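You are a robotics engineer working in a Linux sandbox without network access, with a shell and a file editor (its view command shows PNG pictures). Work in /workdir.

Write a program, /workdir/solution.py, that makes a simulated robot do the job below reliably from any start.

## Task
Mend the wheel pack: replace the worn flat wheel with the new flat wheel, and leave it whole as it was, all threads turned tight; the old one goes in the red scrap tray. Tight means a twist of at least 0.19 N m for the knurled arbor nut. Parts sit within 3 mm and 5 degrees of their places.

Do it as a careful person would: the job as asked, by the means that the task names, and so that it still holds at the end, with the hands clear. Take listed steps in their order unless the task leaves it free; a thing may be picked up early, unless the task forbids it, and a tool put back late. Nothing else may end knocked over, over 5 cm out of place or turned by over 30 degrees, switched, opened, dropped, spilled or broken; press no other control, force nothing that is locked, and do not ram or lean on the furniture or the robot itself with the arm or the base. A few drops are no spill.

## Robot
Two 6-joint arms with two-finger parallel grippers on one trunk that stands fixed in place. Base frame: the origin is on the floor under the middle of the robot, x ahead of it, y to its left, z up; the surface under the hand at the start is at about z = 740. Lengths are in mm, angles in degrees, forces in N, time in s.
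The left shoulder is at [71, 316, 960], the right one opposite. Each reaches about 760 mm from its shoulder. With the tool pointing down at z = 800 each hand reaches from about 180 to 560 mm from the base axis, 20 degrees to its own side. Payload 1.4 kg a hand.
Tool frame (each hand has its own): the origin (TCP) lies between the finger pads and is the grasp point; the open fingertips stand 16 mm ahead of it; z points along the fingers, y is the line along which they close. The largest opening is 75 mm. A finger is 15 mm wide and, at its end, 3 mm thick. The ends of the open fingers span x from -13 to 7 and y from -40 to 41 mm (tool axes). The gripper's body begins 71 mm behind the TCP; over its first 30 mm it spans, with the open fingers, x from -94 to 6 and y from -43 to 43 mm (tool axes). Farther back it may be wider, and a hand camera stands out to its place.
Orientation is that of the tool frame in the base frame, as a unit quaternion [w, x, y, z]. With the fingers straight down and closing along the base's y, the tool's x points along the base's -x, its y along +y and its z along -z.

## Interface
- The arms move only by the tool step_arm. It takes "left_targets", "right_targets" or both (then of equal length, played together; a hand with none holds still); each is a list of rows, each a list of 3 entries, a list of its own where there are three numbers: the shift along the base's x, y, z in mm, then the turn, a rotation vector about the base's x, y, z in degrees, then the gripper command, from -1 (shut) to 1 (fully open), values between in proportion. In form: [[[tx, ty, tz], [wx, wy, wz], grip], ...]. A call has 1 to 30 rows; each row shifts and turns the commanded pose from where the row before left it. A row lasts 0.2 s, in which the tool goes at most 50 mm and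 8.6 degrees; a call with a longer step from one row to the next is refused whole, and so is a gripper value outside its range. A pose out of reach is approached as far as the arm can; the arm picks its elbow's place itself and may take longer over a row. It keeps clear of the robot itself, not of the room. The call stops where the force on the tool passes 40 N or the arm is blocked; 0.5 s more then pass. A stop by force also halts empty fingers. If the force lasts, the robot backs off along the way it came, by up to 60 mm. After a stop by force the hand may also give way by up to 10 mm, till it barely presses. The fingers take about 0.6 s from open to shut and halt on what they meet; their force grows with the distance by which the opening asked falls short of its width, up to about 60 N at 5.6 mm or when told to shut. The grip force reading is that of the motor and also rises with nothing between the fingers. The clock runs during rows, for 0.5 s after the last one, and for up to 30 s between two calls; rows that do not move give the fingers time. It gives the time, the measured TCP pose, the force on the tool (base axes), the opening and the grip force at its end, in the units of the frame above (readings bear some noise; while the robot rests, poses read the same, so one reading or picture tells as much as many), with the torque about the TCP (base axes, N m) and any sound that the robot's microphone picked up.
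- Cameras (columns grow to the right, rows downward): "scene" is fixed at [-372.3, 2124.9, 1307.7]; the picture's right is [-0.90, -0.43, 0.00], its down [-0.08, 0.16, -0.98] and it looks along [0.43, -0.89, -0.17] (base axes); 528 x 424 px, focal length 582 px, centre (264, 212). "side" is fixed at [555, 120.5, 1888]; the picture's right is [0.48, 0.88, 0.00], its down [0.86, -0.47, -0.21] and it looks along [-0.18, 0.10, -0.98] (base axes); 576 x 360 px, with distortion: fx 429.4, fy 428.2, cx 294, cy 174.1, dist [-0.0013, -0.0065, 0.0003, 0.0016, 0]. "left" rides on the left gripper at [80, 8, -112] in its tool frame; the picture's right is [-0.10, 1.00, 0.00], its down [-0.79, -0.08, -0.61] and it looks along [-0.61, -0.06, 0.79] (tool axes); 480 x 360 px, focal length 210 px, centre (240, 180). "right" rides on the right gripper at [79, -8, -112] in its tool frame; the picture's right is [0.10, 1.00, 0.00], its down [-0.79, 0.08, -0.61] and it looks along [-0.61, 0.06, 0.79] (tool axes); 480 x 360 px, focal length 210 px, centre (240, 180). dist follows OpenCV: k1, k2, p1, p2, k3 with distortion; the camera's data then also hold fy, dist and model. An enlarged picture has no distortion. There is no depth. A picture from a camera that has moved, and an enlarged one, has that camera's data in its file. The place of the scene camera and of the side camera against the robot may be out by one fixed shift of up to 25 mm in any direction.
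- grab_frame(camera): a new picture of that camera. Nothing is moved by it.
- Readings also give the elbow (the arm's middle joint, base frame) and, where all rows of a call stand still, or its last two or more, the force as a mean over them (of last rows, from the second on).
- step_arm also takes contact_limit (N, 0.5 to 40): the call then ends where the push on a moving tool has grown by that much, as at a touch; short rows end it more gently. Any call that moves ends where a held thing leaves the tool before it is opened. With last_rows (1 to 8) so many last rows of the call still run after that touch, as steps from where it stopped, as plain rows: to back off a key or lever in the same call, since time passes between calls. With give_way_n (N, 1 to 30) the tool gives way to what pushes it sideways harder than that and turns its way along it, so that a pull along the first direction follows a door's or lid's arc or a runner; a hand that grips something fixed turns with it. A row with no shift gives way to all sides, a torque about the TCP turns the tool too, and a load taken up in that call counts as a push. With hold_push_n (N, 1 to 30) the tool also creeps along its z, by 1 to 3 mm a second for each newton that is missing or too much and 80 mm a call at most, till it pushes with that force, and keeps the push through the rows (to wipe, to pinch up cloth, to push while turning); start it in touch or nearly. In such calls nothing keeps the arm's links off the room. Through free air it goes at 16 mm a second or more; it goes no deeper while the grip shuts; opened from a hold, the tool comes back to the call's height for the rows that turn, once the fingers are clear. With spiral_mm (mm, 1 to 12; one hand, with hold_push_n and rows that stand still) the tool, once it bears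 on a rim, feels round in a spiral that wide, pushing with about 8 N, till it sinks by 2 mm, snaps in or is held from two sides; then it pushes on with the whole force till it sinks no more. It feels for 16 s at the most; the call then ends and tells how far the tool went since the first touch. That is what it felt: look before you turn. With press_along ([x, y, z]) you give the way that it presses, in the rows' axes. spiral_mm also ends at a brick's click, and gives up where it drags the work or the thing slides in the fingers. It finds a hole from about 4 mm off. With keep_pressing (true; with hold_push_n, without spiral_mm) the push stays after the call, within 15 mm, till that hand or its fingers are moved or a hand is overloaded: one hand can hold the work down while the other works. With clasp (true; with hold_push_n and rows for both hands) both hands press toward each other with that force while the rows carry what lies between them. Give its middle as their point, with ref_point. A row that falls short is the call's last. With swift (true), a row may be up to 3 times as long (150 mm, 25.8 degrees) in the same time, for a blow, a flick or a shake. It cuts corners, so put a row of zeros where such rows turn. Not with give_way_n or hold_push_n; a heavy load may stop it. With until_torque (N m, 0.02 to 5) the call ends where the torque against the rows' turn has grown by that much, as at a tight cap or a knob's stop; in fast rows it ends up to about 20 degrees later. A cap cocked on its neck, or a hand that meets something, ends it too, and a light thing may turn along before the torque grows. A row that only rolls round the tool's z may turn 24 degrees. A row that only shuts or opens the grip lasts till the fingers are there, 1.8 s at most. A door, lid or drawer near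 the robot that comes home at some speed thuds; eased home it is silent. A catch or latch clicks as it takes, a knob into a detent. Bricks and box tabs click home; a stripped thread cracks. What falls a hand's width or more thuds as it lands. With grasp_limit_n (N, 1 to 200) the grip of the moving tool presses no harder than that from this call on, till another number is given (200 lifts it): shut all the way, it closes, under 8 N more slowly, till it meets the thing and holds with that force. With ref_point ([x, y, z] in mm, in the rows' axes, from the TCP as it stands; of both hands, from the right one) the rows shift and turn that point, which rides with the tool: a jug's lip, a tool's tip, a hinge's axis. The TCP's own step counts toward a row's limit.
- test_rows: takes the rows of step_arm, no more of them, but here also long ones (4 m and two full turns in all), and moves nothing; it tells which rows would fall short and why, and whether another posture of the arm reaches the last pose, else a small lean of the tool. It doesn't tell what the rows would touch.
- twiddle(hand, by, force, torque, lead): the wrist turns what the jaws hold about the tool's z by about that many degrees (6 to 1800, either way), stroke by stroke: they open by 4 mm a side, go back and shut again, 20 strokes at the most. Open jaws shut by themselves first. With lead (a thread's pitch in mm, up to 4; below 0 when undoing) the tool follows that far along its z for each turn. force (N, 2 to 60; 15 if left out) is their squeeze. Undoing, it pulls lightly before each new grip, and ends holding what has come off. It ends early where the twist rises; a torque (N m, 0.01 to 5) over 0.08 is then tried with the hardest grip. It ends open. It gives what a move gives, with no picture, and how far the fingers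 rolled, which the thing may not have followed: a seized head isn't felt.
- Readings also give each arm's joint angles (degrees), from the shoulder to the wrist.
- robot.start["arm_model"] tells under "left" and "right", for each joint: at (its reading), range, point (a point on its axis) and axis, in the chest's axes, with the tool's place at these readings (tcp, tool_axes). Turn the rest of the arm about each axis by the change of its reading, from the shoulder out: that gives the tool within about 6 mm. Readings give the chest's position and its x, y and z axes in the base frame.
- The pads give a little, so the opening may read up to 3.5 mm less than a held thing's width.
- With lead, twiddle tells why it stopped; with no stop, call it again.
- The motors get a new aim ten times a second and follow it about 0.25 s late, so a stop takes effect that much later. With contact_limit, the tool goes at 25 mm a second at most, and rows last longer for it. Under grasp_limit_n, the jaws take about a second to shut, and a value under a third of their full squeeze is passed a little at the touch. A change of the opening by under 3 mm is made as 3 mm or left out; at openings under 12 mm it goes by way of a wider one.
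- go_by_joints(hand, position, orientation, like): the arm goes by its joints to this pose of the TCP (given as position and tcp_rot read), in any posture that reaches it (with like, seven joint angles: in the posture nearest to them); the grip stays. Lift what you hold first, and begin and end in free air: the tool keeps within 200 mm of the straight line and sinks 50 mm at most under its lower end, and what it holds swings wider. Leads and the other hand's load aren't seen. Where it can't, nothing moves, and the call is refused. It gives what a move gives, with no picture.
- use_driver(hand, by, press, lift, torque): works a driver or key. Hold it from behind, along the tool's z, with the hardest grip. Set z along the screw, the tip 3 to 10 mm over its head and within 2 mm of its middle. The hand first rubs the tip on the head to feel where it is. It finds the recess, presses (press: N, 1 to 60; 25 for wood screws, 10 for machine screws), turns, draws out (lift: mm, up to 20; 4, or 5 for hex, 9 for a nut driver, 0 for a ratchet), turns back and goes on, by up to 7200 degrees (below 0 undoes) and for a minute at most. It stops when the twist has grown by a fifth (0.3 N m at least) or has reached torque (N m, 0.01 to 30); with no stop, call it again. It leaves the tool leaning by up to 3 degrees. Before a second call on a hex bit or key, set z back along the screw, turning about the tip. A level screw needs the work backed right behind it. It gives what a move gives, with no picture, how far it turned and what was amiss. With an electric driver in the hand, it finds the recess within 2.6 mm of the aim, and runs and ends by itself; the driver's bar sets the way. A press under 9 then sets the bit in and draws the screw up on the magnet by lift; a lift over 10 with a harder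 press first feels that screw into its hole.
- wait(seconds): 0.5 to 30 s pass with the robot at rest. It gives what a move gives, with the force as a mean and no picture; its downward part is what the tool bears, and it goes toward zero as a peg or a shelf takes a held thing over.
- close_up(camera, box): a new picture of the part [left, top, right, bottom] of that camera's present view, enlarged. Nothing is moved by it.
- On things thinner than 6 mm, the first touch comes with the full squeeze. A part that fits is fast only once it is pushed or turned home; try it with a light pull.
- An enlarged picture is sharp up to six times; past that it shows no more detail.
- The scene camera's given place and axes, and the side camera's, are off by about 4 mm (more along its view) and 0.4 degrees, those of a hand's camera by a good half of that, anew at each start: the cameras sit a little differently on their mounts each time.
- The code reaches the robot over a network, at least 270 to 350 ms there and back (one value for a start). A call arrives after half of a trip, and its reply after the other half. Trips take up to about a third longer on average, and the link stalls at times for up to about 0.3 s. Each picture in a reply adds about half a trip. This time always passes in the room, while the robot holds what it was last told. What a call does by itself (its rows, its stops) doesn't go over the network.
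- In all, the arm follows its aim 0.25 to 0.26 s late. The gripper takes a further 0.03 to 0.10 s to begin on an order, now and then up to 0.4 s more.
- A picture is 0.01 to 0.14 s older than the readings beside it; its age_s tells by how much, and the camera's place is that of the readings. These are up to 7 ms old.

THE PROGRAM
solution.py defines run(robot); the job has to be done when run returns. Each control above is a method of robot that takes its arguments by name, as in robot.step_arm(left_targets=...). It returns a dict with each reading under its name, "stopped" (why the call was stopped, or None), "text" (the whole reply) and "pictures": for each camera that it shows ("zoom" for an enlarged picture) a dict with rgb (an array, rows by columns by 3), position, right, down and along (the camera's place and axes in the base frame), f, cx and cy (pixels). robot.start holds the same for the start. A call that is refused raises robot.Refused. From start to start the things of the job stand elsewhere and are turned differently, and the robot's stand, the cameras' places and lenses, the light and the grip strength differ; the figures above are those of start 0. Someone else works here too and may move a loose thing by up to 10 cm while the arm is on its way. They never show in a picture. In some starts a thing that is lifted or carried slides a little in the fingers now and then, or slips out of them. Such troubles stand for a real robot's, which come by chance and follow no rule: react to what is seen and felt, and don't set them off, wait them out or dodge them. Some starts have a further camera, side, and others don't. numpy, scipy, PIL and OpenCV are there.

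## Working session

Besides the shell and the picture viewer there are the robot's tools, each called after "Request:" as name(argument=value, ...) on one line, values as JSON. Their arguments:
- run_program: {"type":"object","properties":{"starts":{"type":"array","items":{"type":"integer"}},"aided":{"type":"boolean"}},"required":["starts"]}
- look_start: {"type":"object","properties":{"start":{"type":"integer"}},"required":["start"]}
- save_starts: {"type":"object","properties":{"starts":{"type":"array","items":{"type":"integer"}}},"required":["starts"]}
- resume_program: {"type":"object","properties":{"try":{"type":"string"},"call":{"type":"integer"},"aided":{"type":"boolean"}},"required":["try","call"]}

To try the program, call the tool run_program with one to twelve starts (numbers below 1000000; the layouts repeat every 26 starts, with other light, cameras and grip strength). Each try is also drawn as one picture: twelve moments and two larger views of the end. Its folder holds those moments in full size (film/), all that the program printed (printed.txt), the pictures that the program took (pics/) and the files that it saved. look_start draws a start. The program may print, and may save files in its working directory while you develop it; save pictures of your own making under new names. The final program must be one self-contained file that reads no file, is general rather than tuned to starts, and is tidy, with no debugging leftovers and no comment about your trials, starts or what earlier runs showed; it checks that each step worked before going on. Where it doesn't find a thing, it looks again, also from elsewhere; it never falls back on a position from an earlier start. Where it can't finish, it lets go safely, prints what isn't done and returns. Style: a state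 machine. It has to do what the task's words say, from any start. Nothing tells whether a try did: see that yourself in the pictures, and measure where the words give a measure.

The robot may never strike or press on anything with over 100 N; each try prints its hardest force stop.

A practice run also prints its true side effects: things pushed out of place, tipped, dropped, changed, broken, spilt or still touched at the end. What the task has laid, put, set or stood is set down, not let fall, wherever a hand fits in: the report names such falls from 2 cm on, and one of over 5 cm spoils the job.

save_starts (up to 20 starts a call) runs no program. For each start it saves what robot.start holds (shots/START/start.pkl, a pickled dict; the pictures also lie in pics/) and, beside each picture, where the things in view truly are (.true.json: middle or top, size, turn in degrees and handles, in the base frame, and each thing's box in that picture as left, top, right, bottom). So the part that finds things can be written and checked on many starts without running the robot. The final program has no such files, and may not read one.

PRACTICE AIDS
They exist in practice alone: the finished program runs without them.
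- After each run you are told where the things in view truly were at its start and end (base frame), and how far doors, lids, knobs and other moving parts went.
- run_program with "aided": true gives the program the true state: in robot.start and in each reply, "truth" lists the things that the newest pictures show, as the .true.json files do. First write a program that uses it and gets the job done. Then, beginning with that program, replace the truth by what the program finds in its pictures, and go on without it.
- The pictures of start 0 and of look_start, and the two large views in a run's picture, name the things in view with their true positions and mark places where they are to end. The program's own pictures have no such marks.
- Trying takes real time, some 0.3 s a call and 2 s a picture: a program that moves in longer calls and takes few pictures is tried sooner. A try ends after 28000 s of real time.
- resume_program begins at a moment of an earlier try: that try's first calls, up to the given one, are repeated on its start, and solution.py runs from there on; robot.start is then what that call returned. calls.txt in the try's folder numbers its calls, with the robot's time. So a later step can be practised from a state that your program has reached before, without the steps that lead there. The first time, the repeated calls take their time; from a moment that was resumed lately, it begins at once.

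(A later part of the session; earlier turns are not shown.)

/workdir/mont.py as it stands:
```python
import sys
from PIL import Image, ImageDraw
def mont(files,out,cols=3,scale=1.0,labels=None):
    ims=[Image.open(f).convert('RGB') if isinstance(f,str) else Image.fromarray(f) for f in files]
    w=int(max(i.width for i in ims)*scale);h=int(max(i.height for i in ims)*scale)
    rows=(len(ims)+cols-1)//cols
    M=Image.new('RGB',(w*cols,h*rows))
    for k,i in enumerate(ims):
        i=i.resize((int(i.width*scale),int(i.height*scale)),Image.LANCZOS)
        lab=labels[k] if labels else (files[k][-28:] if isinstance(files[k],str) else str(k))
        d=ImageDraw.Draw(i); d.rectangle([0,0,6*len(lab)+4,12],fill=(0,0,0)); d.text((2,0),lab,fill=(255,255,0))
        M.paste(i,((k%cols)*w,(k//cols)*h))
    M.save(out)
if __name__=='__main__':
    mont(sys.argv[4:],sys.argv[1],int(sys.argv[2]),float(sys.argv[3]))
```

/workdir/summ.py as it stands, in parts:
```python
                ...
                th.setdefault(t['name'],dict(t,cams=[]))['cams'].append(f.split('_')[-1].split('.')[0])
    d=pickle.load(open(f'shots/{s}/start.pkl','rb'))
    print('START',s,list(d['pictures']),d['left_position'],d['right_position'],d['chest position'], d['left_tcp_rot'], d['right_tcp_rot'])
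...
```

```bash
cd /workdir; R=runs/004_start4; head -52 $R/printed.txt | cut -c1-150; ls $R/pics | grep png; head -8 $R/calls.txt|cut -c1-200; python3 mont.py v/a.png 4 0.95 $(ls $R/pics/*.png | grep -v /000_)
```

```text
go [ 400.  315. 1000.] t 2.5 err [-1.5  2.6  0.1] [ 0.1  0.  -0.3] F [-6.0, -0.3, -2.7] [-0.06, -0.03, -0.08] None 74.9 0.1 [] 1.9
time: 2.5
left_position: [398.5, 317.6, 1000.1]
left_tcp_rot: [0.087, 0.003, 0.996, 0.001]
left_contact_force: [-6.0, -0.3, -2.7]
left_torque: [-0.06, -0.03, -0.08]
left_grip_width: 74.9
left_finger_force: 0.1
left_joint angles: [-2.8, 15.4, 0.0, 81.5, 73.1, 89.6, -3.1]
left_elbow: [149.9, 303.9, 1213.9]
right_position: [269.2, -45.8, 1019.4]
right_tcp_rot: [0.002, -0.001, 1.0, 0.004]
right_contact_force: [0.5, 0.5, 0.3]
right_torque: [0.05, 0.02, -0.01]
right_grip_width: 74.9
right_finger_force: 0.0
right_joint angles: [45.0, 19.9, 0.0, 72.1, 87.5, 89.7, 44.9]
right_elbow: [136.7, -221.8, 1207.9]
left joints allow a turn about the tool's z of: [120.0, -120.0]
chest position: [0.0, 0.1, 960.1]
chest axes: [[1.0, 0.0, 0.0], [0.0, 1.0, 0.0], [0.0, 0.0, 1.0]]
1.0356433391571045 taken ['stopped', 'text', 'taken', 'truth', 'pictures']
go [500. 315. 940.] t 4.8 err [0.6 0.8 0.5] [ 0.   0.  -0.1] F [6.7, -0.2, 1.6] [0.06, 0.11, -0.02] None 74.9 0.1 [] 1.4
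go [553. 315. 915.] t 6.5 err [ 0.2 -0.9 -1.1] [-0.1 -0.5 -0.2] F [-8.2, 0.0, -1.6] [0.01, -0.08, 0.0] None 74.9 0.0 [] 1.3
go [553.5 315.  915. ] t 9.0 err [ 0.1  0.2 -0.6] [-0.1 -0.3 -0.1] F [-4.2, 0.3, -0.7] [0.03, -0.06, 0.02] None 74.9 0.0 [] 1.0
go [554. 315. 915.] t 10.0 err [ 0.7 -0.4 -0.8] [-0.1 -0.2 -0.1] F [-5.3, 0.1, -1.0] [0.03, -0.04, -0.01] None 74.9 0.0 [] 0.8
go [554.5 315.  915. ] t 11.1 err [ 0.9 -0.3  0. ] [-0.1 -0.3 -0.1] F [-5.7, 0.2, -1.3] [0.02, -0.02, -0.03] None 74.9 0.1 [] 0.7
go [555. 315. 915.] t 12.1 err [ 0.4 -0.3  0. ] [-0.1 -0.3 -0.1] F [-4.3, 0.0, -1.1] [0.01, -0.03, 0.02] None 74.9 0.0 [] 1.3
go [555.5 315.  915. ] t 13.3 err [-0.1 -0.3  0. ] [-0.1 -0.3 -0.1] F [-3.8, 0.1, -0.8] [0.01, -0.04, 0.0] None 74.9 0.1 [] 0.9
go [556. 315. 915.] t 14.3 err [ 0.4  0.6 -0.2] [-0.1 -0.2 -0. ] F [-5.3, 0.7, -1.0] [0.01, -0.08, 0.01] None 74.9 0.1 [] 0.8
go [555. 315. 915.] t 15.3 err [ 1.5  0.6 -0.2] [-0.1 -0.3 -0. ] F [-4.8, 0.0, -1.8] [0.02, -0.01, 0.0] None 74.9 0.1 [] 0.8
go [554. 315. 915.] t 16.4 err [ 2.1  0.9 -0.2] [-0.1 -0.2 -0. ] F [1.8, 0.5, -0.2] [0.05, -0.01, 0.0] None 74.9 0.1 [] 0.8
go [553. 315. 915.] t 17.5 err [ 1.1  0.5 -0.8] [-0.1  0.  -0. ] F [5.2, -0.4, 0.3] [-0.01, 0.02, 0.0] None 74.9 0.0 [] 1.3
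go [552. 315. 915.] t 18.6 err [ 0.4  1.  -1.1] [-0.1  0.  -0. ] F [4.9, 0.6, 1.4] [0.0, 0.0, -0.01] None 74.9 0.0 [] 0.9
go [551. 315. 915.] t 19.6 err [ 0.   0.1 -1.2] [-0.1  0.2 -0. ] F [5.3, 0.1, 0.7] [0.02, 0.05, -0.02] None 74.9 0.0 [] 0.8
go [550. 315. 915.] t 20.7 err [-0.4  0.3 -0.8] [-0.1  0.3 -0.1] F [7.9, 0.8, 1.3] [0.0, 0.03, 0.01] None 74.9 0.0 [] 0.8
go [549. 315. 915.] t 21.7 err [-0.8  0.9 -1.3] [-0.1  0.3 -0. ] F [4.3, 0.3, 1.0] [0.03, 0.02, 0.01] None 74.9 0.0 [] 0.7
go [548. 315. 915.] t 22.7 err [-0.9  1.1 -1.4] [-0.1  0.3 -0. ] F [4.4, 0.0, 0.7] [0.02, 0.04, 0.02] None 74.9 0.1 [] 1.2
go [548. 316. 915.] t 23.9 err [-0.9  0.1 -1.4] [-0.1  0.3 -0. ] F [4.4, 0.6, 0.3] [0.03, 0.06, -0.02] None 74.9 0.0 [] 0.8
go [548. 317. 915.] t 24.9 err [-0.1  0.4 -0.8] [-0.1  0.   0.1] F [8.0, -0.9, 0.5] [0.03, 0.1, 0.01] None 74.9 0.2 [] 0.8
go [548. 318. 915.] t 26.0 err [-0.8  0.9 -1.8] [-0.1  0.2  0.1] F [4.7, 0.1, 0.9] [0.03, 0.05, -0.01] None 74.9 0.0 [] 0.8
go [548. 319. 915.] t 27.1 err [-0.8  0.4 -1.9] [-0.1  0.2  0.1] F [0.9, -0.9, -1.3] [0.02, 0.04, 0.01] None 74.9 0.0 [] 0.7
go [548. 320. 915.] t 28.1 err [-0.6  0.3 -1.6] [-0.1  0.2  0.1] F [-0.9, -0.2, -0.8] [0.02, 0.04, 0.04] None 74.9 0.0 [] 1.2
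go [548. 321. 915.] t 29.2 err [-0.7  0.6 -1.7] [-0.1  0.2  0.1] F [-1.3, 0.8, -1.2] [0.0, 0.02, 0.03] None 74.9 0.0 [] 0.7
go [548. 319. 915.] t 30.2 err [-0.7  0.9 -1.5] [-0.1  0.2 -0. ] F [4.7, -0.1, 0.7] [0.02, 0.07, 0.05] None 74.9 0.0 [] 0.7
go [548. 317. 915.] t 31.3 err [-0.9 -0.2 -0.4] [-0.1  0.  -0.1] F [4.3, 0.5, 0.8] [0.02, 0.01, -0.02] None 74.9 0.0 [] 0.8
go [548. 315. 915.] t 32.3 err [-0.3  0.5 -0.4] [-0.2  0.  -0.3] F [-4.6, -0.7, -1.6] [0.02, 0.0, -0.02] None 74.9 0.0 [] 0.7
go [548. 313. 915.] t 33.4 err [-0.2  0.1 -1. ] [-0.3  0.  -0.3] F [1.0, 0.7, -0.5] [-0.01, 0.03, -0.02] None 74.9 0.0 [] 1.2
go [548. 311. 915.] t 34.4 err [-0.4 -0.3 -0.6] [-0.3  0.  -0.3] F [-2.4, 1.3, -2.6] [0.01, -0.01, -0.03] None 74.9 0.0 [] 0.7
go [548. 309. 915.] t 35.5 err [-0.4 -0.1 -0.8] [-0.3  0.  -0.3] F [2.7, 0.1, 0.2] [0.0, 0.01, -0.02] None 74.9 0.1 [] 0.7
go [548. 307. 915.] t 36.5 err [-0.3  0.4 -0.9] [-0.3  0.  -0.3] F [2.9, 0.6, 1.0] [-0.03, 0.02, -0.04] None 74.9 0.1 [] 0.7
go [548. 305. 915.] t 37.5 err [ 0.   0.2 -0.5] [-0.3 -0.1 -0.3] F [-2.6, 1.4, -3.5] [-0.06, -0.06, -0.07] None 74.9 0.1 [] 0.7
000_left.png
000_right.png
000_scene.png
000_side.png
002_left.png
004_left.png
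007_left.png
008_zoom.png
009_zoom.png
064_zoom.png
065_zoom.png
068_zoom.png
069_zoom.png
071_zoom.png
072_zoom.png
073_zoom.png
076_zoom.png
077_zoom.png
1 2.5 s step_arm
2 2.9 s grab_frame
3 4.8 s step_arm
4 5.1 s grab_frame
5 6.5 s step_arm
6 6.8 s grab_frame
7 7.3 s close_up
8 7.8 s close_up
```

View /workdir/v/a.png

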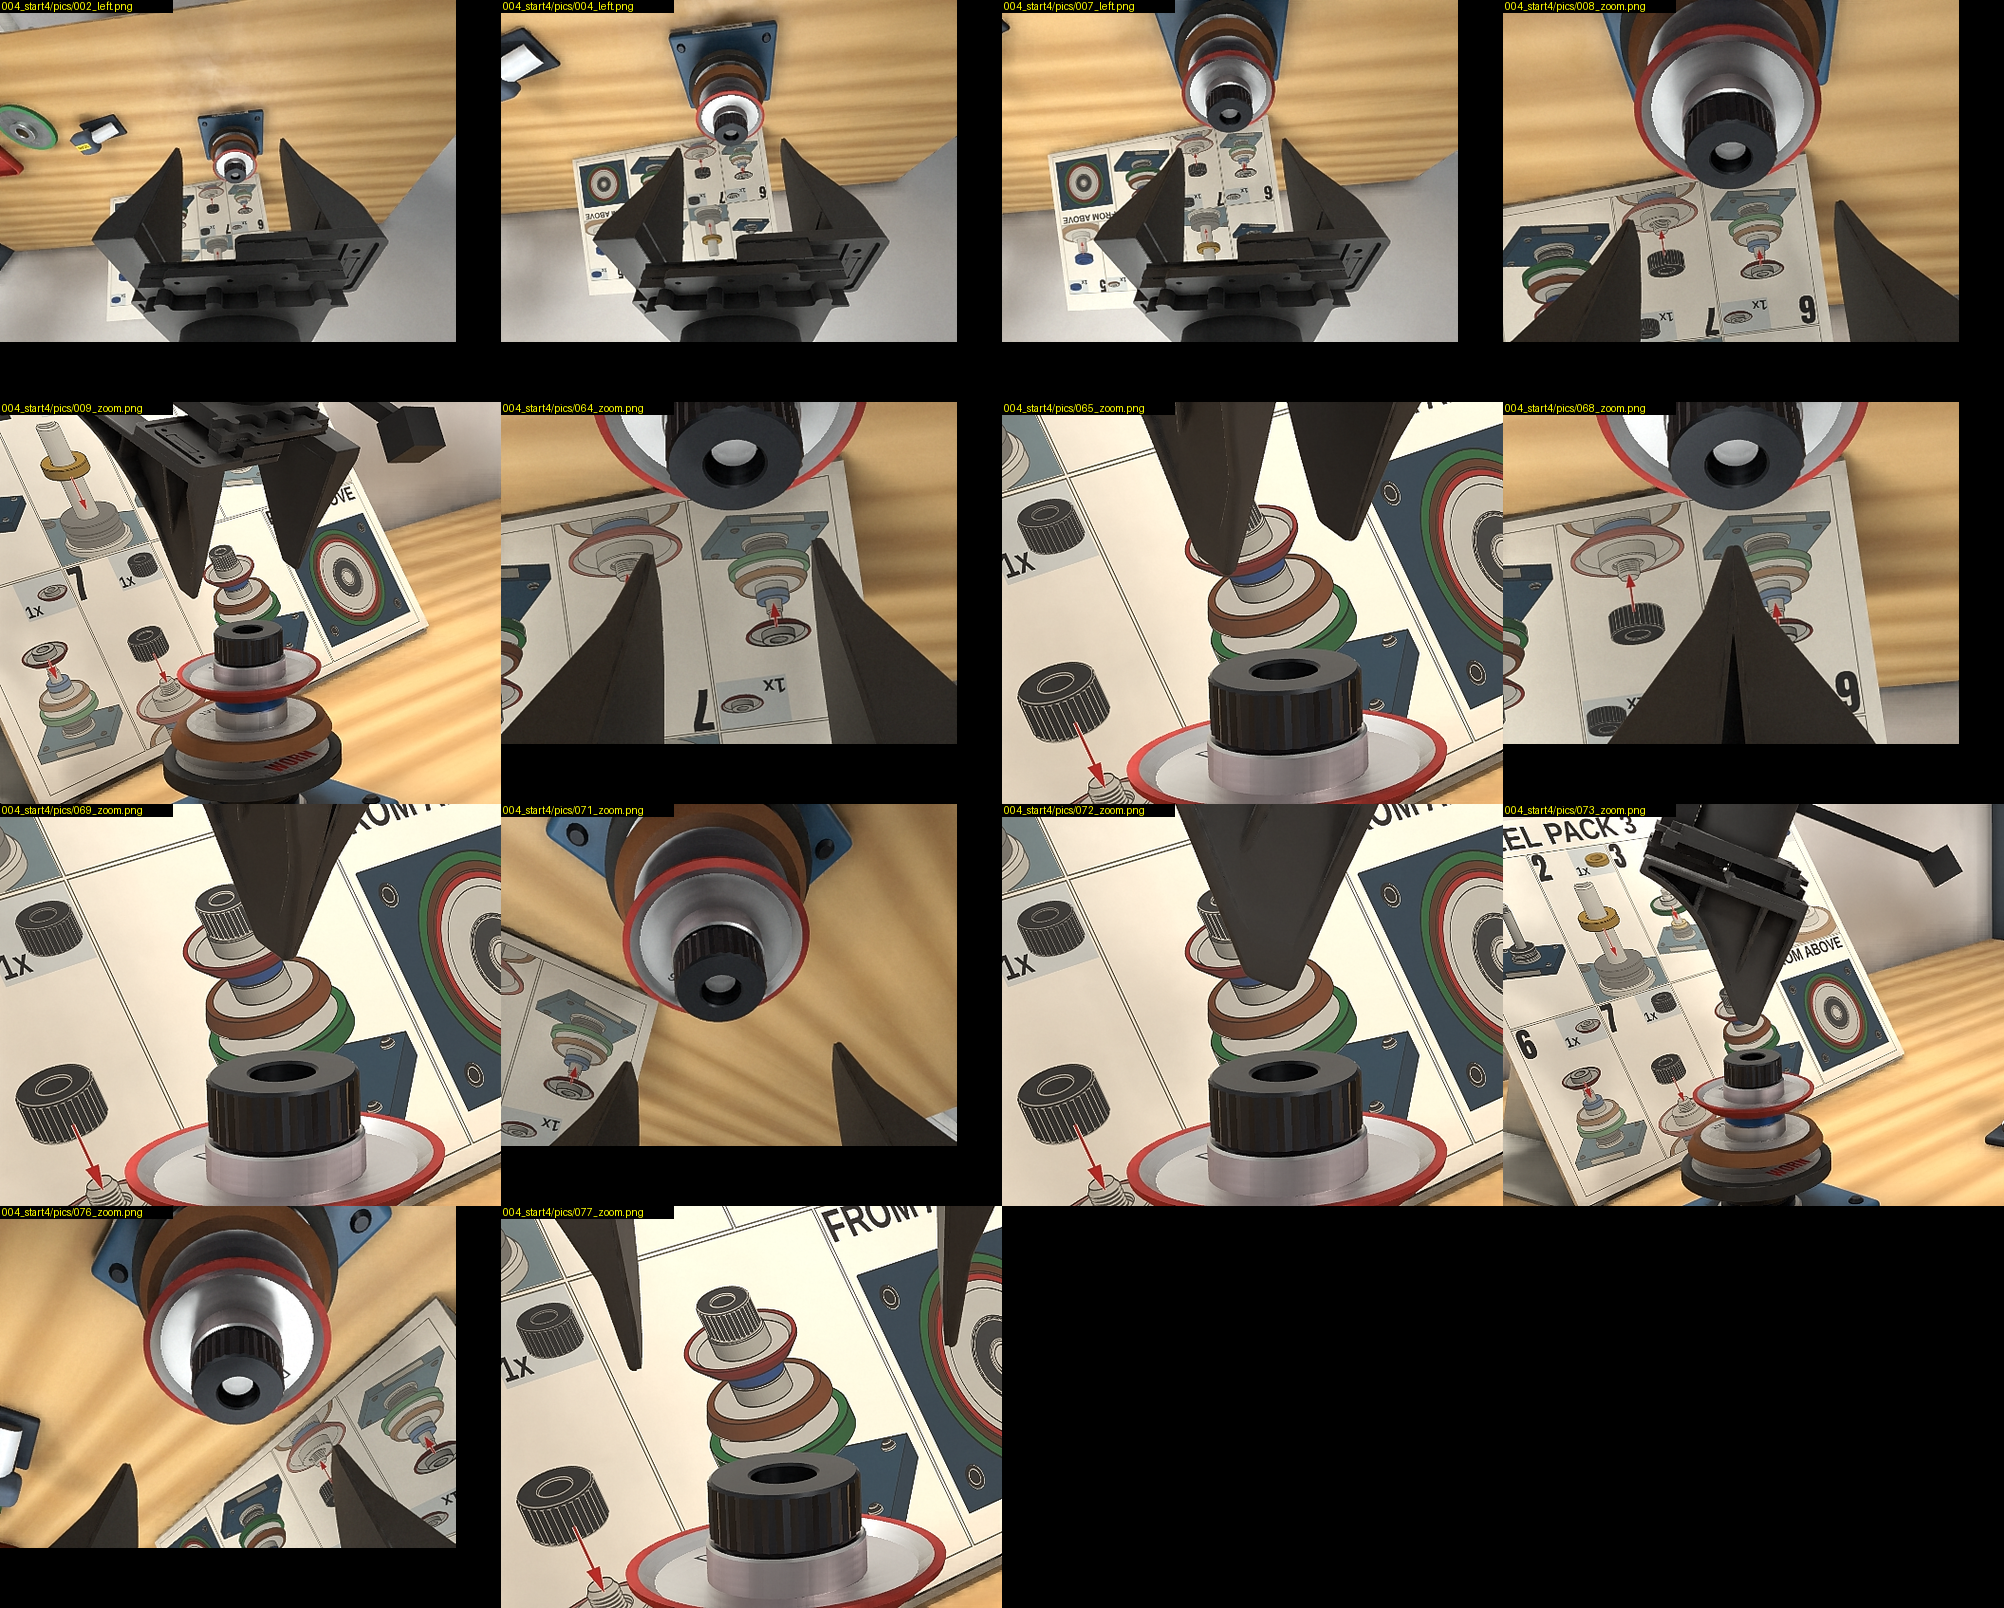

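```bash
cd /workdir; cat > dev0.py <<'E'
import numpy as np, json, cv2
from PIL import Image
from scipy.spatial.transform import Rotation as Rot
from scipy.optimize import least_squares
np.set_printoptions(precision=2,suppress=True,linewidth=200)
def load(f):
    p={k:(np.array(v,float) if isinstance(v,list) else v) for k,v in json.load(open(f[:-4]+'.json')).items()}
    p['rgb']=np.array(Image.open(f).convert('RGB'));return p
def proj(p,X):
    d=np.array(X,float)-p['position'];z=d@p['along']
    return np.stack([p['cx']+p['f']*(d@p['right'])/z,p['cy']+p['f']*(d@p['down'])/z],-1)
def ray(p,u,v): return p['along']+p['right']*(u-p['cx'])/p['f']+p['down']*(v-p['cy'])/p['f']
def onz(p,u,v,z):
    d=ray(p,u,v);return p['position']+d*(z-p['position'][2])/d[2]
E
python3 - <<'E'
from dev0 import *
p=load('runs/003_start4/pics/003_zoom.png')
for u,v in [(1637,92),(1460,228),(1564,362),(1741,220)]: print('bolt',onz(p,(u-1266)/1.1,v/1.1,755))
for u,v in [(1644,60),(1426,228),(1781,228)]: print('corner',onz(p,(u-1266)/1.1,v/1.1,752))
print(onz(p,(1556-1266)/1.1,160/1.1,865))
p=load('runs/003_start4/pics/001_zoom.png')
# resample on the vertical plane through the axis, with a grid
A=np.array([553,315,0.]);h=A-p['position'];h[2]=0;h/=np.linalg.norm(h);r=np.array([h[1],-h[0],0])
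print(proj(p,[553,315,865]),proj(p,[553,315,752]))
p['cx']+=300.5/1.1-proj(p,[553,315,865])[0];p['cy']+=19/1.1-proj(p,[553,315,865])[1]
S=8;xs=(np.arange(130*S))/S-65;zs=872-np.arange(135*S)/S
X=A+xs[None,:,None]*r+zs[:,None,None]*np.array([0,0,1]);uv=proj(p,X).astype(np.float32)
im=cv2.remap(p['rgb'],uv[...,0]-.5,uv[...,1]-.5,cv2.INTER_CUBIC)
im=(255*(im/255.)**.7).astype(np.uint8)
o=im.copy()
for z in range(740,872,10):
    cv2.line(o,(0,(872-z)*S),(2000,(872-z)*S),(0,255,255),1);cv2.putText(im,str(z-740),(0,(872-z)*S),0,.5,(0,0,255),2)
for x in range(-60,61,10): cv2.line(o,((x+65)*S,0),((x+65)*S,2000),(0,255,255),1)
Image.fromarray(cv2.addWeighted(im,.6,o,.4,0)).save('v/a.png')
E
```

```text
bolt [602.64 261.98 755.  ]
bolt [602.91 368.23 755.  ]
bolt [517.44 367.84 755.  ]
bolt [517.36 262.43 755.  ]
corner [615.01 249.09 752.  ]
corner [614.78 380.88 752.  ]
corner [502.41 249.89 752.  ]
[560.   314.95 865.  ]
[258.44  62.7 ] [270.13 343.65]
```

View /workdir/v/a.png

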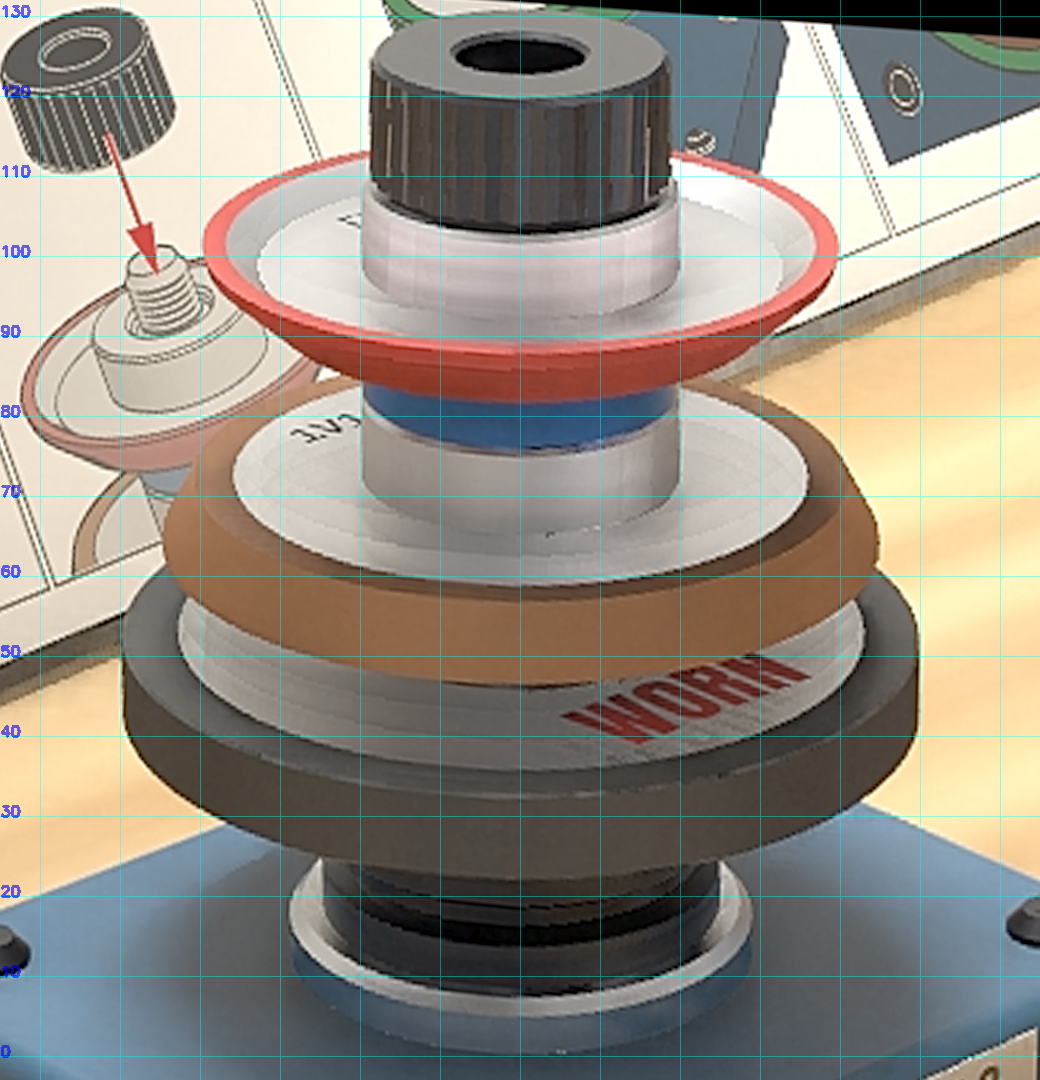

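```bash
mkdir -p /workdir/src; cd /workdir; cat > src/10_geometry.py <<'E'
import cv2
import numpy as np
from scipy import ndimage
from scipy.spatial.transform import Rotation

# --------------------------------------------------------------------------
# Geometry. Poses are 4 x 4 matrices; lengths in mm, angles in degrees.
# --------------------------------------------------------------------------

UP = np.array([0.0, 0.0, 1.0])
FINGERS_DOWN = np.diag([-1.0, 1.0, -1.0])
norm = np.linalg.norm


def turn(vector):
    return Rotation.from_rotvec(np.radians(vector)).as_matrix()


def turn_vector(matrix):
    return np.degrees(Rotation.from_matrix(matrix).as_rotvec())


def pose(position=(0, 0, 0), rotation=None):
    T = np.eye(4)
    T[:3, 3] = position
    if rotation is not None:
        T[:3, :3] = rotation
    return T


def inverse(T):
    return pose(-T[:3, :3].T @ T[:3, 3], T[:3, :3].T)


def apply(T, points):
    return np.asarray(points, float) @ T[:3, :3].T + T[:3, 3]


def unit(v):
    return v / np.maximum(norm(v, axis=-1, keepdims=True), 1e-12)


def angle_between(a, b):
    return float(np.degrees(np.arctan2(norm(np.cross(a, b)), np.dot(a, b))))


def turn_onto(a, b):
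    """The smallest rotation that takes direction a to direction b."""
    return turn(unit(np.cross(a, b)) * angle_between(a, b))


def attitude(heading, lean):
    """Tool axes with level jaws and the fingers leaning out from straight down."""
    return turn([0, 0, heading]) @ turn([0, -lean, 0]) @ FINGERS_DOWN


E
cat > src/20_shapes.py <<'E'
# --------------------------------------------------------------------------
# Shapes of the things. Each has its origin in the middle of its underside.
# --------------------------------------------------------------------------

class Shape:
    """Edges to look for in a picture, and solids that can hide them."""

    def __init__(self):
        self.circles = []   # (x, y, z, radius)
        self.lines = []     # (from, to)
        self.barrels = []   # (radius, low, high): round walls, seen by their outline
        self.cones = []     # (low, high, radius at low, radius at high): solid
        self.boxes = []     # (low corner, high corner): solid

    def rings(self, *rings):
        self.circles += [(0, 0, z, r) for r, z in rings]
        return self

    def drum(self, radius, low, high):
        self.barrels.append((radius, low, high))
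        return self.cone(low, high, radius, radius)

    def cone(self, low, high, r_low, r_high):
        self.cones.append((low, high, r_low, r_high))
        return self

    def box(self, low, high):
        self.boxes.append((np.array(low, float), np.array(high, float)))
        return self

    def frame(self, x, y, z, corner):
        for s in (-1, 1):
            self.lines.append(((s * x, corner - y, z), (s * x, y - corner, z)))
            self.lines.append(((corner - x, s * y, z), (x - corner, s * y, z)))
        return self

    def add(self, other, lift=0.0):
        self.circles += [(x, y, z + lift, r) for x, y, z, r in other.circles]
        self.lines += [(a + UP * lift, b + UP * lift) for a, b in other.lines]
        self.barrels += [(r, a + lift, b + lift) for r, a, b in other.barrels]
        self.cones += [(a + lift, b + lift, r, s) for a, b, r, s in other.cones]
        self.boxes += [(a + UP * lift, b + UP * lift) for a, b in other.boxes]
        return self

    def edges(self, eye, spacing):
        """Points on the edges that the shape doesn't hide from eye, their tangents and edge numbers."""
        runs = []
        for x, y, z, r in self.circles:
            a = np.linspace(0, 2 * np.pi, max(12, int(2 * np.pi * r / spacing)), endpoint=False)
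            c, s = np.cos(a), np.sin(a)
            runs.append((np.c_[x + r * c, y + r * s, z + 0 * a], np.c_[-s, c, 0 * a]))
        lines = list(self.lines)
        for r, low, high in self.barrels:
            half = np.arccos(min(1.0, r / max(np.hypot(*eye[:2]), 1e-6)))
            for a in np.arctan2(eye[1], eye[0]) + np.array([-half, half]):
                x, y = r * np.cos(a), r * np.sin(a)
                lines.append(((x, y, low), (x, y, high)))
        for a, b in lines:
            a, b = np.array(a, float), np.array(b, float)
            n = max(1, int(norm(b - a) / spacing))
            runs.append((a + np.outer((np.arange(n) + 0.5) / n, b - a), np.tile(unit(b - a), (n, 1))))
        points = np.vstack([p for p, _ in runs])
        tangents = np.vstack([t for _, t in runs])
        numbers = np.concatenate([np.full(len(p), i) for i, (p, _) in enumerate(runs)])
        seen = ~self.hides(points, eye, -0.15)
        return points[seen], tangents[seen], numbers[seen]

    def hides(self, points, eye, margin):
        """Whether the solids, grown by margin, stand between eye and each point."""
        ray = eye - points
        ray = np.where(np.abs(ray) < 1e-6, 1e-6, ray)
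        hidden = np.zeros(len(points), bool)
        for low, high, r_low, r_high in self.cones:
            ta = (low - abs(margin) - points[:, 2]) / ray[:, 2]
            tb = (high + margin - points[:, 2]) / ray[:, 2]
            t0, t1 = np.maximum(np.minimum(ta, tb), 0), np.minimum(np.maximum(ta, tb), 1)
            nearest = -np.sum(points[:, :2] * ray[:, :2], 1) / np.sum(ray[:, :2] ** 2, 1)
            for t in (t0, t1, np.clip(nearest, t0, t1)):
                p = points + ray * t[:, None]
                radius = np.interp(p[:, 2], [low, high], [r_low, r_high])
                hidden |= (t0 < t1) & (np.hypot(p[:, 0], p[:, 1]) < radius + margin)
        for low, high in self.boxes:
            ta, tb = (low - margin - points) / ray, (high + margin - points) / ray
            hidden |= np.maximum(np.minimum(ta, tb).max(1), 0) < np.minimum(np.maximum(ta, tb).min(1), 1)
        return hidden


class Part(Shape):
    """A loose part. It is gripped by the round boss that makes its top."""

    def __init__(self, name, colour, radius, height, boss_height, boss_radius=20.0, bore=10.4):
        super().__init__()
        self.name, self.colour, self.radius, self.height = name, colour, radius, height
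        self.boss_height, self.boss_radius = boss_height, boss_radius
        self.rings((bore + 0.4, height), (boss_radius - 0.2, height - 0.2), (boss_radius, height - boss_height))
        self.drum(boss_radius, height - boss_height, height)


def flat_wheel(name, colour):
    return Part(name, colour, 50, 21, 11).rings((50, 0), (50, 10), (43, 10)).drum(50, 0, 10)


NEW = flat_wheel("new flat wheel", "green")
WORN = flat_wheel("worn flat wheel", "dark")
BEVEL = Part("bevel wheel", "brown", 45, 18, 10).rings((45, 0), (40, 8), (36, 8)).cone(0, 8, 45, 40)
SPACER = Part("thick spacer", "blue", 20, 10, 10)
DISH = Part("dish wheel", "red", 40, 16, 10).rings((40, 9), (37, 9)).cone(0, 6, 31, 37)
NUT = Part("knurled arbor nut", "dark", 19, 16, 16, boss_radius=19.0, bore=8.0)

SEAT = 44.0
SHOULDER = 106.0
ARBOR_TOP = 121.0


def stand_with(parts):
    """The bolted-down stand with these parts on its arbor, lowest first."""
    stand = Shape().frame(54.4, 64.4, 11.4, 5).frame(54.4, 64.4, 0.6, 5).box((-54.4, -64.4, 0), (54.4, 64.4, 11.4))
    stand.circles += [(x, y, 12.5, 5) for x in (-43, 43) for y in (-53, 53)]
    stand.rings((29, 12), (29, 18), (25, 18), (25, 38), (20, 38), (20, SEAT))
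    stand.drum(29, 12, 18).drum(25, 18, 38).drum(20, 38, SEAT)
    level = SEAT
    for part in parts:
        stand.add(part, level)
        level += part.height
    if level < SHOULDER:
        stand.drum(10, level, SHOULDER)
    if level < ARBOR_TOP:
        stand.drum(7.6, max(level, SHOULDER), ARBOR_TOP).rings((6.5, ARBOR_TOP))
    return stand


E
cat > src/30_vision.py <<'E'
# --------------------------------------------------------------------------
# Vision: a shape's pose is found by laying its edges on those of a picture.
# --------------------------------------------------------------------------

# Cross-sections of a finger in tool axes: z, least x, greatest x, thickness.
FINGER = [(16, -7, 5, 3), (0, -14, 6, 6), (-20, -24, 7, 14), (-71, -60, 8, 30)]


class View:
    """A picture of a hand camera, with the hand's readings beside it."""

    def __init__(self, picture, tool, opening):
        self.rgb = np.asarray(picture["rgb"], np.uint8)
        self.height, self.width = self.rgb.shape[:2]
        self.f = float(picture["f"])
        self.centre = np.array([picture["cx"], picture["cy"]], float) - 0.5
        axes = np.array([picture["right"], picture["down"], picture["along"]], float).T
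        self.camera = pose(picture["position"], Rotation.from_matrix(axes).as_matrix())
        self.tool, self.opening = tool, opening
        self.tone = cv2.GaussianBlur(np.log(self.rgb.astype(np.float32) + 25), (0, 0), 0.8)
        self.clear = self.clear_of_fingers()

    def pixels(self, points):
        """Where points given in the camera's axes lie in the picture."""
        return self.centre + self.f * points[..., :2] / np.maximum(points[..., 2:], 1.0)

    def project(self, points):
        return self.pixels(apply(inverse(self.camera), points))

    def clear_of_fingers(self):
        mask = np.ones((self.height, self.width), np.uint8)
        half = self.opening / 2
        solids = [[(x, y, z) for x in (-94, 12) for y in (-70, 70) for z in (-68, -110)]]
        for side in (-1, 1):
            for pair in zip(FINGER, FINGER[1:]):
                solids.append([(x, side * y, z + 2) for z, x0, x1, thick in pair
                               for x in (x0 - 1, x1 + 2) for y in (half - 2, half + thick + 3)])
        for solid in solids:
            corners = np.clip(self.project(apply(self.tool, solid)), -9000, 9000)
            cv2.fillConvexPoly(mask, cv2.convexHull(corners.astype(np.int32)), 0)
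        mask[:3] = mask[-3:] = mask[:, :3] = mask[:, -3:] = 0
        return mask.astype(bool)

    def is_clear(self, uv):
        u = np.clip(np.rint(uv[..., 0]), 0, self.width - 1).astype(int)
        v = np.clip(np.rint(uv[..., 1]), 0, self.height - 1).astype(int)
        return self.clear[v, u]

    def outline(self, shape, T, others):
        """The edge points of shape, at T in the camera's axes, that this picture can show."""
        eye = inverse(T)[:3, 3]
        points, tangents, numbers = shape.edges(eye, np.clip(5 * norm(eye) / self.f, 1.0, 4.0))
        P = apply(T, points)
        keep = self.is_clear(self.pixels(P)) & (P[:, 2] > 20)
        for other, where in others:
            back = inverse(where) @ self.camera
            keep &= ~other.hides(apply(back, P), back[:3, 3], 1.0)
        return points[keep], tangents[keep], numbers[keep]

    def normals(self, T, points, tangents):
        P = apply(T, points)
        uv = self.pixels(P)
        along = unit(self.pixels(apply(T, points + 0.05 * tangents)) - uv)
        return P, uv, np.c_[-along[:, 1], along[:, 0]]

    def steps_across(self, uv, normal, reach):
        """Edges met along each normal: their offsets in pixels and their clearness from 0 to 1."""
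        s = np.arange(-reach - 2, reach + 3, dtype=float)
        along = np.c_[normal[:, 1], -normal[:, 0]]
        line = uv[:, None] + s[None, :, None] * normal[:, None]
        profile = 0
        for k in (-3, -1.5, 0, 1.5, 3):
            at = (line + k * along[:, None]).astype(np.float32)
            profile = profile + cv2.remap(self.tone, at, None, cv2.INTER_LINEAR, borderMode=cv2.BORDER_REPLICATE) / 5
        g = norm(profile[:, 2:] - profile[:, :-2], axis=2) / 2
        a, b, c = g[:, :-2], g[:, 1:-1], g[:, 2:]
        peak = (b > a) & (b >= c) & self.is_clear(line[:, 2:-2])
        offset = s[2:-2] + np.clip(0.5 * (c - a) / np.maximum(2 * b - a - c, 1e-6), -0.5, 0.5)
        return offset, peak * b ** 2 / (b ** 2 + 0.05 ** 2)

    def refine(self, shape, T, prior, others, reaches, sway, slack):
        """Pulls the pose T onto the edges nearby. sway and slack are the doubt about prior's axes and place."""
        for reach in reaches:
            points, tangents, _ = self.outline(shape, T, others)
            if len(points) < 20:
                break
            _, uv0, normal = self.normals(T, points, tangents)
            offset, strength = self.steps_across(uv0, normal, reach)
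            rows = np.arange(len(points))
            for width in np.array([0.5, 0.4, 0.3, 0.25]) * reach:
                P = apply(T, points)
                gap = offset - np.sum((self.pixels(P) - uv0) * normal, 1)[:, None]
                pull = strength * np.exp(-0.5 * (gap / width) ** 2)
                best = pull.argmax(1)
                error, weight = gap[rows, best], pull[rows, best] / max(width, 1.5) ** 2
                g = self.f / P[:, 2:] * np.c_[normal, -np.sum(normal * P[:, :2], 1) / P[:, 2]]
                J = np.c_[g, np.radians(np.cross(P - T[:3, 3], g))]
                stiffness = np.repeat([slack ** -2.0, sway ** -2.0], 3)
                off = np.r_[prior[:3, 3] - T[:3, 3], turn_vector(prior[:3, :3] @ T[:3, :3].T)]
                step = np.linalg.solve((J.T * weight) @ J + np.diag(stiffness), J.T @ (weight * error) + stiffness * off)
                T = pose(T[:3, 3] + step[:3], turn(step[3:]) @ T[:3, :3])
        return T

    def support(self, shape, T, others):
        """The share of the shape's edges that the picture bears out."""
        points, tangents, _ = self.outline(shape, T, others)
        if len(points) < 20:
            return 0.0
        _, uv, normal = self.normals(T, points, tangents)
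        offset, strength = self.steps_across(uv, normal, 4)
        width = max(1.0, 0.4 * self.f / norm(T[:3, 3]))
        return float((strength * np.exp(-0.5 * (offset / width) ** 2)).max(1).mean())

    def edge_maps(self):
        """Half-size maps of how clearly an edge of each of eight directions passes nearby."""
        small = cv2.resize(self.tone, None, fx=0.5, fy=0.5, interpolation=cv2.INTER_AREA)
        gx, gy = (cv2.Sobel(small, cv2.CV_32F, *d, scale=0.125) for d in ((1, 0), (0, 1)))
        xx, yy, xy = (gx * gx).sum(2), (gy * gy).sum(2), (gx * gy).sum(2)
        direction = 0.5 * np.arctan2(2 * xy, xx - yy)
        strength = (xx + yy) / (xx + yy + 0.1 ** 2) * self.clear[::2, ::2][:len(xx), :xx.shape[1]]
        maps = np.array([strength * np.cos(direction - k * np.pi / 8) ** 8 for k in range(8)])
        return np.array([cv2.GaussianBlur(m, (0, 0), 1.0) for m in maps - maps.mean(0)])

    def candidates(self, shape, T, others, span, count):
        """The likeliest poses within span (mm, across the line of sight) of T."""
        points, tangents, _ = self.outline(shape, T, others)
        if len(points) < 20:
            return []
        middle = apply(T, points).mean(0)
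        n = int(np.clip(span * self.f / middle[2] / 2, 3, 60))
        pad = 2 * n + 40
        maps = np.pad(self.edge_maps(), ((0, 0), (pad, pad), (pad, pad)))
        every = max(1, len(points) // 250)
        found = []
        for roll in (-4, 0, 4):
            for scale in (0.94, 1.0, 1.06):
                S = pose(middle * (scale - 1), turn(unit(middle) * roll)) @ T
                _, uv, normal = self.normals(S, points[::every], tangents[::every])
                bins = np.rint(np.arctan2(normal[:, 1], normal[:, 0]) * 8 / np.pi).astype(int) % 8
                cells = np.clip(np.rint(uv / 2 - 0.25), -30, [self.width / 2 + 30, self.height / 2 + 30]).astype(int) + pad
                score = sum(maps[k, v - n:v + n + 1, u - n:u + n + 1] for k, (u, v) in zip(bins, cells))
                peaks = np.argwhere(score == ndimage.maximum_filter(score, 7))
                for v, u in sorted(peaks, key=lambda p: -score[tuple(p)])[:2]:
                    aim = middle + np.array([u - n, v - n, 0]) * 2 * middle[2] / self.f
                    found.append((score[v, u], pose(rotation=turn_onto(middle, aim)) @ S))
        return [S for _, S in sorted(found, key=lambda c: -c[0])[:count]]

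    def find(self, shape, guess, span=0.0, others=(), sway=4.0, slack=20.0):
        """The pose of shape near guess, and how well the picture bears it out."""
        prior = inverse(self.camera) @ guess
        starts = [prior] + (self.candidates(shape, prior, others, span, 4) if span else [])
        fits = [self.refine(shape, T, prior, others, (12, 8, 5, 3), sway, max(slack, span)) for T in starts]
        scores = [self.support(shape, T, others) for T in fits]
        best = int(np.argmax(scores))
        return self.camera @ fits[best], scores[best]


E
cat > dev.py <<'E'
import glob,json,pickle,sys,time
from PIL import Image
for _f in sorted(glob.glob('/workdir/src/[1-8]*.py')): exec(compile(open(_f).read(),_f,'exec'))
from dev0 import load
from mont import mont
np.set_printoptions(precision=2,suppress=True,linewidth=200)
def draw(v,items,S=2):
    im=cv2.resize(v.rgb,None,fx=S,fy=S,interpolation=cv2.INTER_CUBIC)
    cols=[(0,255,0),(255,0,255),(0,255,255),(255,255,0)]
    for k,(sh,T) in enumerate(items):
        C=inverse(v.camera)@T
        p,t,n=v.outline(sh,C,[o for j,o in enumerate(items) if j!=k])
        for u in v.pixels(apply(C,p)): cv2.circle(im,tuple(np.rint(((u+.5)*S-.5)*16).astype(int)),int(10*S**.5),cols[k%4],-1,cv2.LINE_AA,4)
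    return im
def toolof(o,h):
    w,x,y,z=o[h+'_tcp_rot'];return pose(o[h+'_position'],Rotation.from_quat([x,y,z,w]).as_matrix())
def camof(p): return pose(p['position'],Rotation.from_matrix(np.array([p['right'],p['down'],p['along']]).T).as_matrix())
E
python3 - <<'E'
from dev import *
for s in range(8):
    d=pickle.load(open(f'shots/{s}/start.pkl','rb'))
    for h in ('left','right'):
        M=inverse(toolof(d,h))@camof(d['pictures'][h]);print(s,h,M[:3,3],turn_vector(M[:3,:3]),d['pictures'][h]['f'],d['pictures'][h]['rgb'].shape,list(d['pictures'][h]))
d=pickle.load(open('shots/4/start.pkl','rb'))
M=inverse(toolof(d,'left'))@camof(d['pictures']['left'])
st=stand_with([WORN,BEVEL,SPACER,DISH,NUT]);ims=[]
for n in ['002_left','004_left','007_left','008_zoom','071_zoom','076_zoom']:
    p=load(f'runs/004_start4/pics/{n}.png');v=View(p,camof(p)@inverse(M),75)
    t=time.time();T,s=v.find(st,pose([553,315,740]),40)
    print(n,round(s,2),apply(T,[0,0,125]),turn_vector(T[:3,:3]),round(time.time()-t,2))
    v.rgb=np.where(v.clear[...,None],v.rgb,v.rgb//2+np.array([0,0,90],np.uint8))
    ims.append(draw(v,[(st,T)],1.1))
mont(ims,'v/a.png',3)
E
```

```text
0 left [  80.32    7.42 -111.73] [-28.59 -31.4   91.85] 210.2 (360, 480, 3) ['position', 'right', 'down', 'along', 'f', 'cx', 'cy', 'age_s', 'rgb']
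0 right [  79.29   -7.17 -113.44] [-30.57 -27.7   81.08] 210.2 (360, 480, 3) ['position', 'right', 'down', 'along', 'f', 'cx', 'cy', 'age_s', 'rgb']
1 left [  79.69    7.48 -111.83] [-28.45 -31.36  91.81] 210.2 (360, 480, 3) ['position', 'right', 'down', 'along', 'f', 'cx', 'cy', 'age_s', 'rgb']
1 right [  79.62   -7.62 -112.76] [-30.55 -27.76  81.08] 210.2 (360, 480, 3) ['position', 'right', 'down', 'along', 'f', 'cx', 'cy', 'age_s', 'rgb']
2 left [  79.79    8.31 -111.88] [-28.32 -31.4   91.78] 210.2 (360, 480, 3) ['position', 'right', 'down', 'along', 'f', 'cx', 'cy', 'age_s', 'rgb']
2 right [  79.28   -7.53 -113.09] [-30.54 -27.68  81.13] 210.2 (360, 480, 3) ['position', 'right', 'down', 'along', 'f', 'cx', 'cy', 'age_s', 'rgb']
3 left [  80.17    7.09 -111.57] [-28.47 -31.5   91.66] 210.2 (360, 480, 3) ['position', 'right', 'down', 'along', 'f', 'cx', 'cy', 'age_s', 'rgb']
3 right [  79.4    -7.08 -113.06] [-30.53 -27.83  81.04] 210.2 (360, 480, 3) ['position', 'right', 'down', 'along', 'f', 'cx', 'cy', 'age_s', 'rgb']
4 left [  79.41    7.51 -112.16] [-28.53 -31.35  91.63] 210.2 (360, 480, 3) ['position', 'right', 'down', 'along', 'f', 'cx', 'cy', 'age_s', 'rgb']
4 right [  79.96   -7.84 -113.19] [-30.63 -27.64  81.07] 210.2 (360, 480, 3) ['position', 'right', 'down', 'along', 'f', 'cx', 'cy', 'age_s', 'rgb']
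5 left [  79.89    7.94 -111.77] [-28.46 -31.3   91.77] 210.2 (360, 480, 3) ['position', 'right', 'down', 'along', 'f', 'cx', 'cy', 'age_s', 'rgb']
5 right [  79.56   -7.44 -113.08] [-30.55 -27.63  81.08] 210.2 (360, 480, 3) ['position', 'right', 'down', 'along', 'f', 'cx', 'cy', 'age_s', 'rgb']
6 left [  79.4     7.36 -111.76] [-28.44 -31.33  91.8 ] 210.2 (360, 480, 3) ['position', 'right', 'down', 'along', 'f', 'cx', 'cy', 'age_s', 'rgb']
6 right [  80.26   -7.76 -112.91] [-30.46 -27.6   81.05] 210.2 (360, 480, 3) ['position', 'right', 'down', 'along', 'f', 'cx', 'cy', 'age_s', 'rgb']
7 left [  79.23    8.28 -111.61] [-28.51 -31.45  91.79] 210.2 (360, 480, 3) ['position', 'right', 'down', 'along', 'f', 'cx', 'cy', 'age_s', 'rgb']
7 right [  79.19   -7.94 -113.06] [-30.63 -27.69  81.07] 210.2 (360, 480, 3) ['position', 'right', 'down', 'along', 'f', 'cx', 'cy', 'age_s', 'rgb']
002_left 0.76 [561.18 316.43 874.86] [-0.91 -3.62  0.47] 0.16
004_left 0.78 [559.55 315.7  871.68] [-0.91 -3.63 -0.01] 0.16
007_left 0.82 [558.23 315.29 868.39] [-0.89 -3.54 -0.09] 0.15
008_zoom 0.79 [558.37 315.25 868.57] [-0.87 -3.59 -0.17] 0.16
071_zoom 0.74 [556.58 316.24 866.98] [-0.84 -3.16  0.49] 0.17
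076_zoom 0.76 [559.67 316.63 868.03] [-1.16 -3.55 -0.24] 0.16
```

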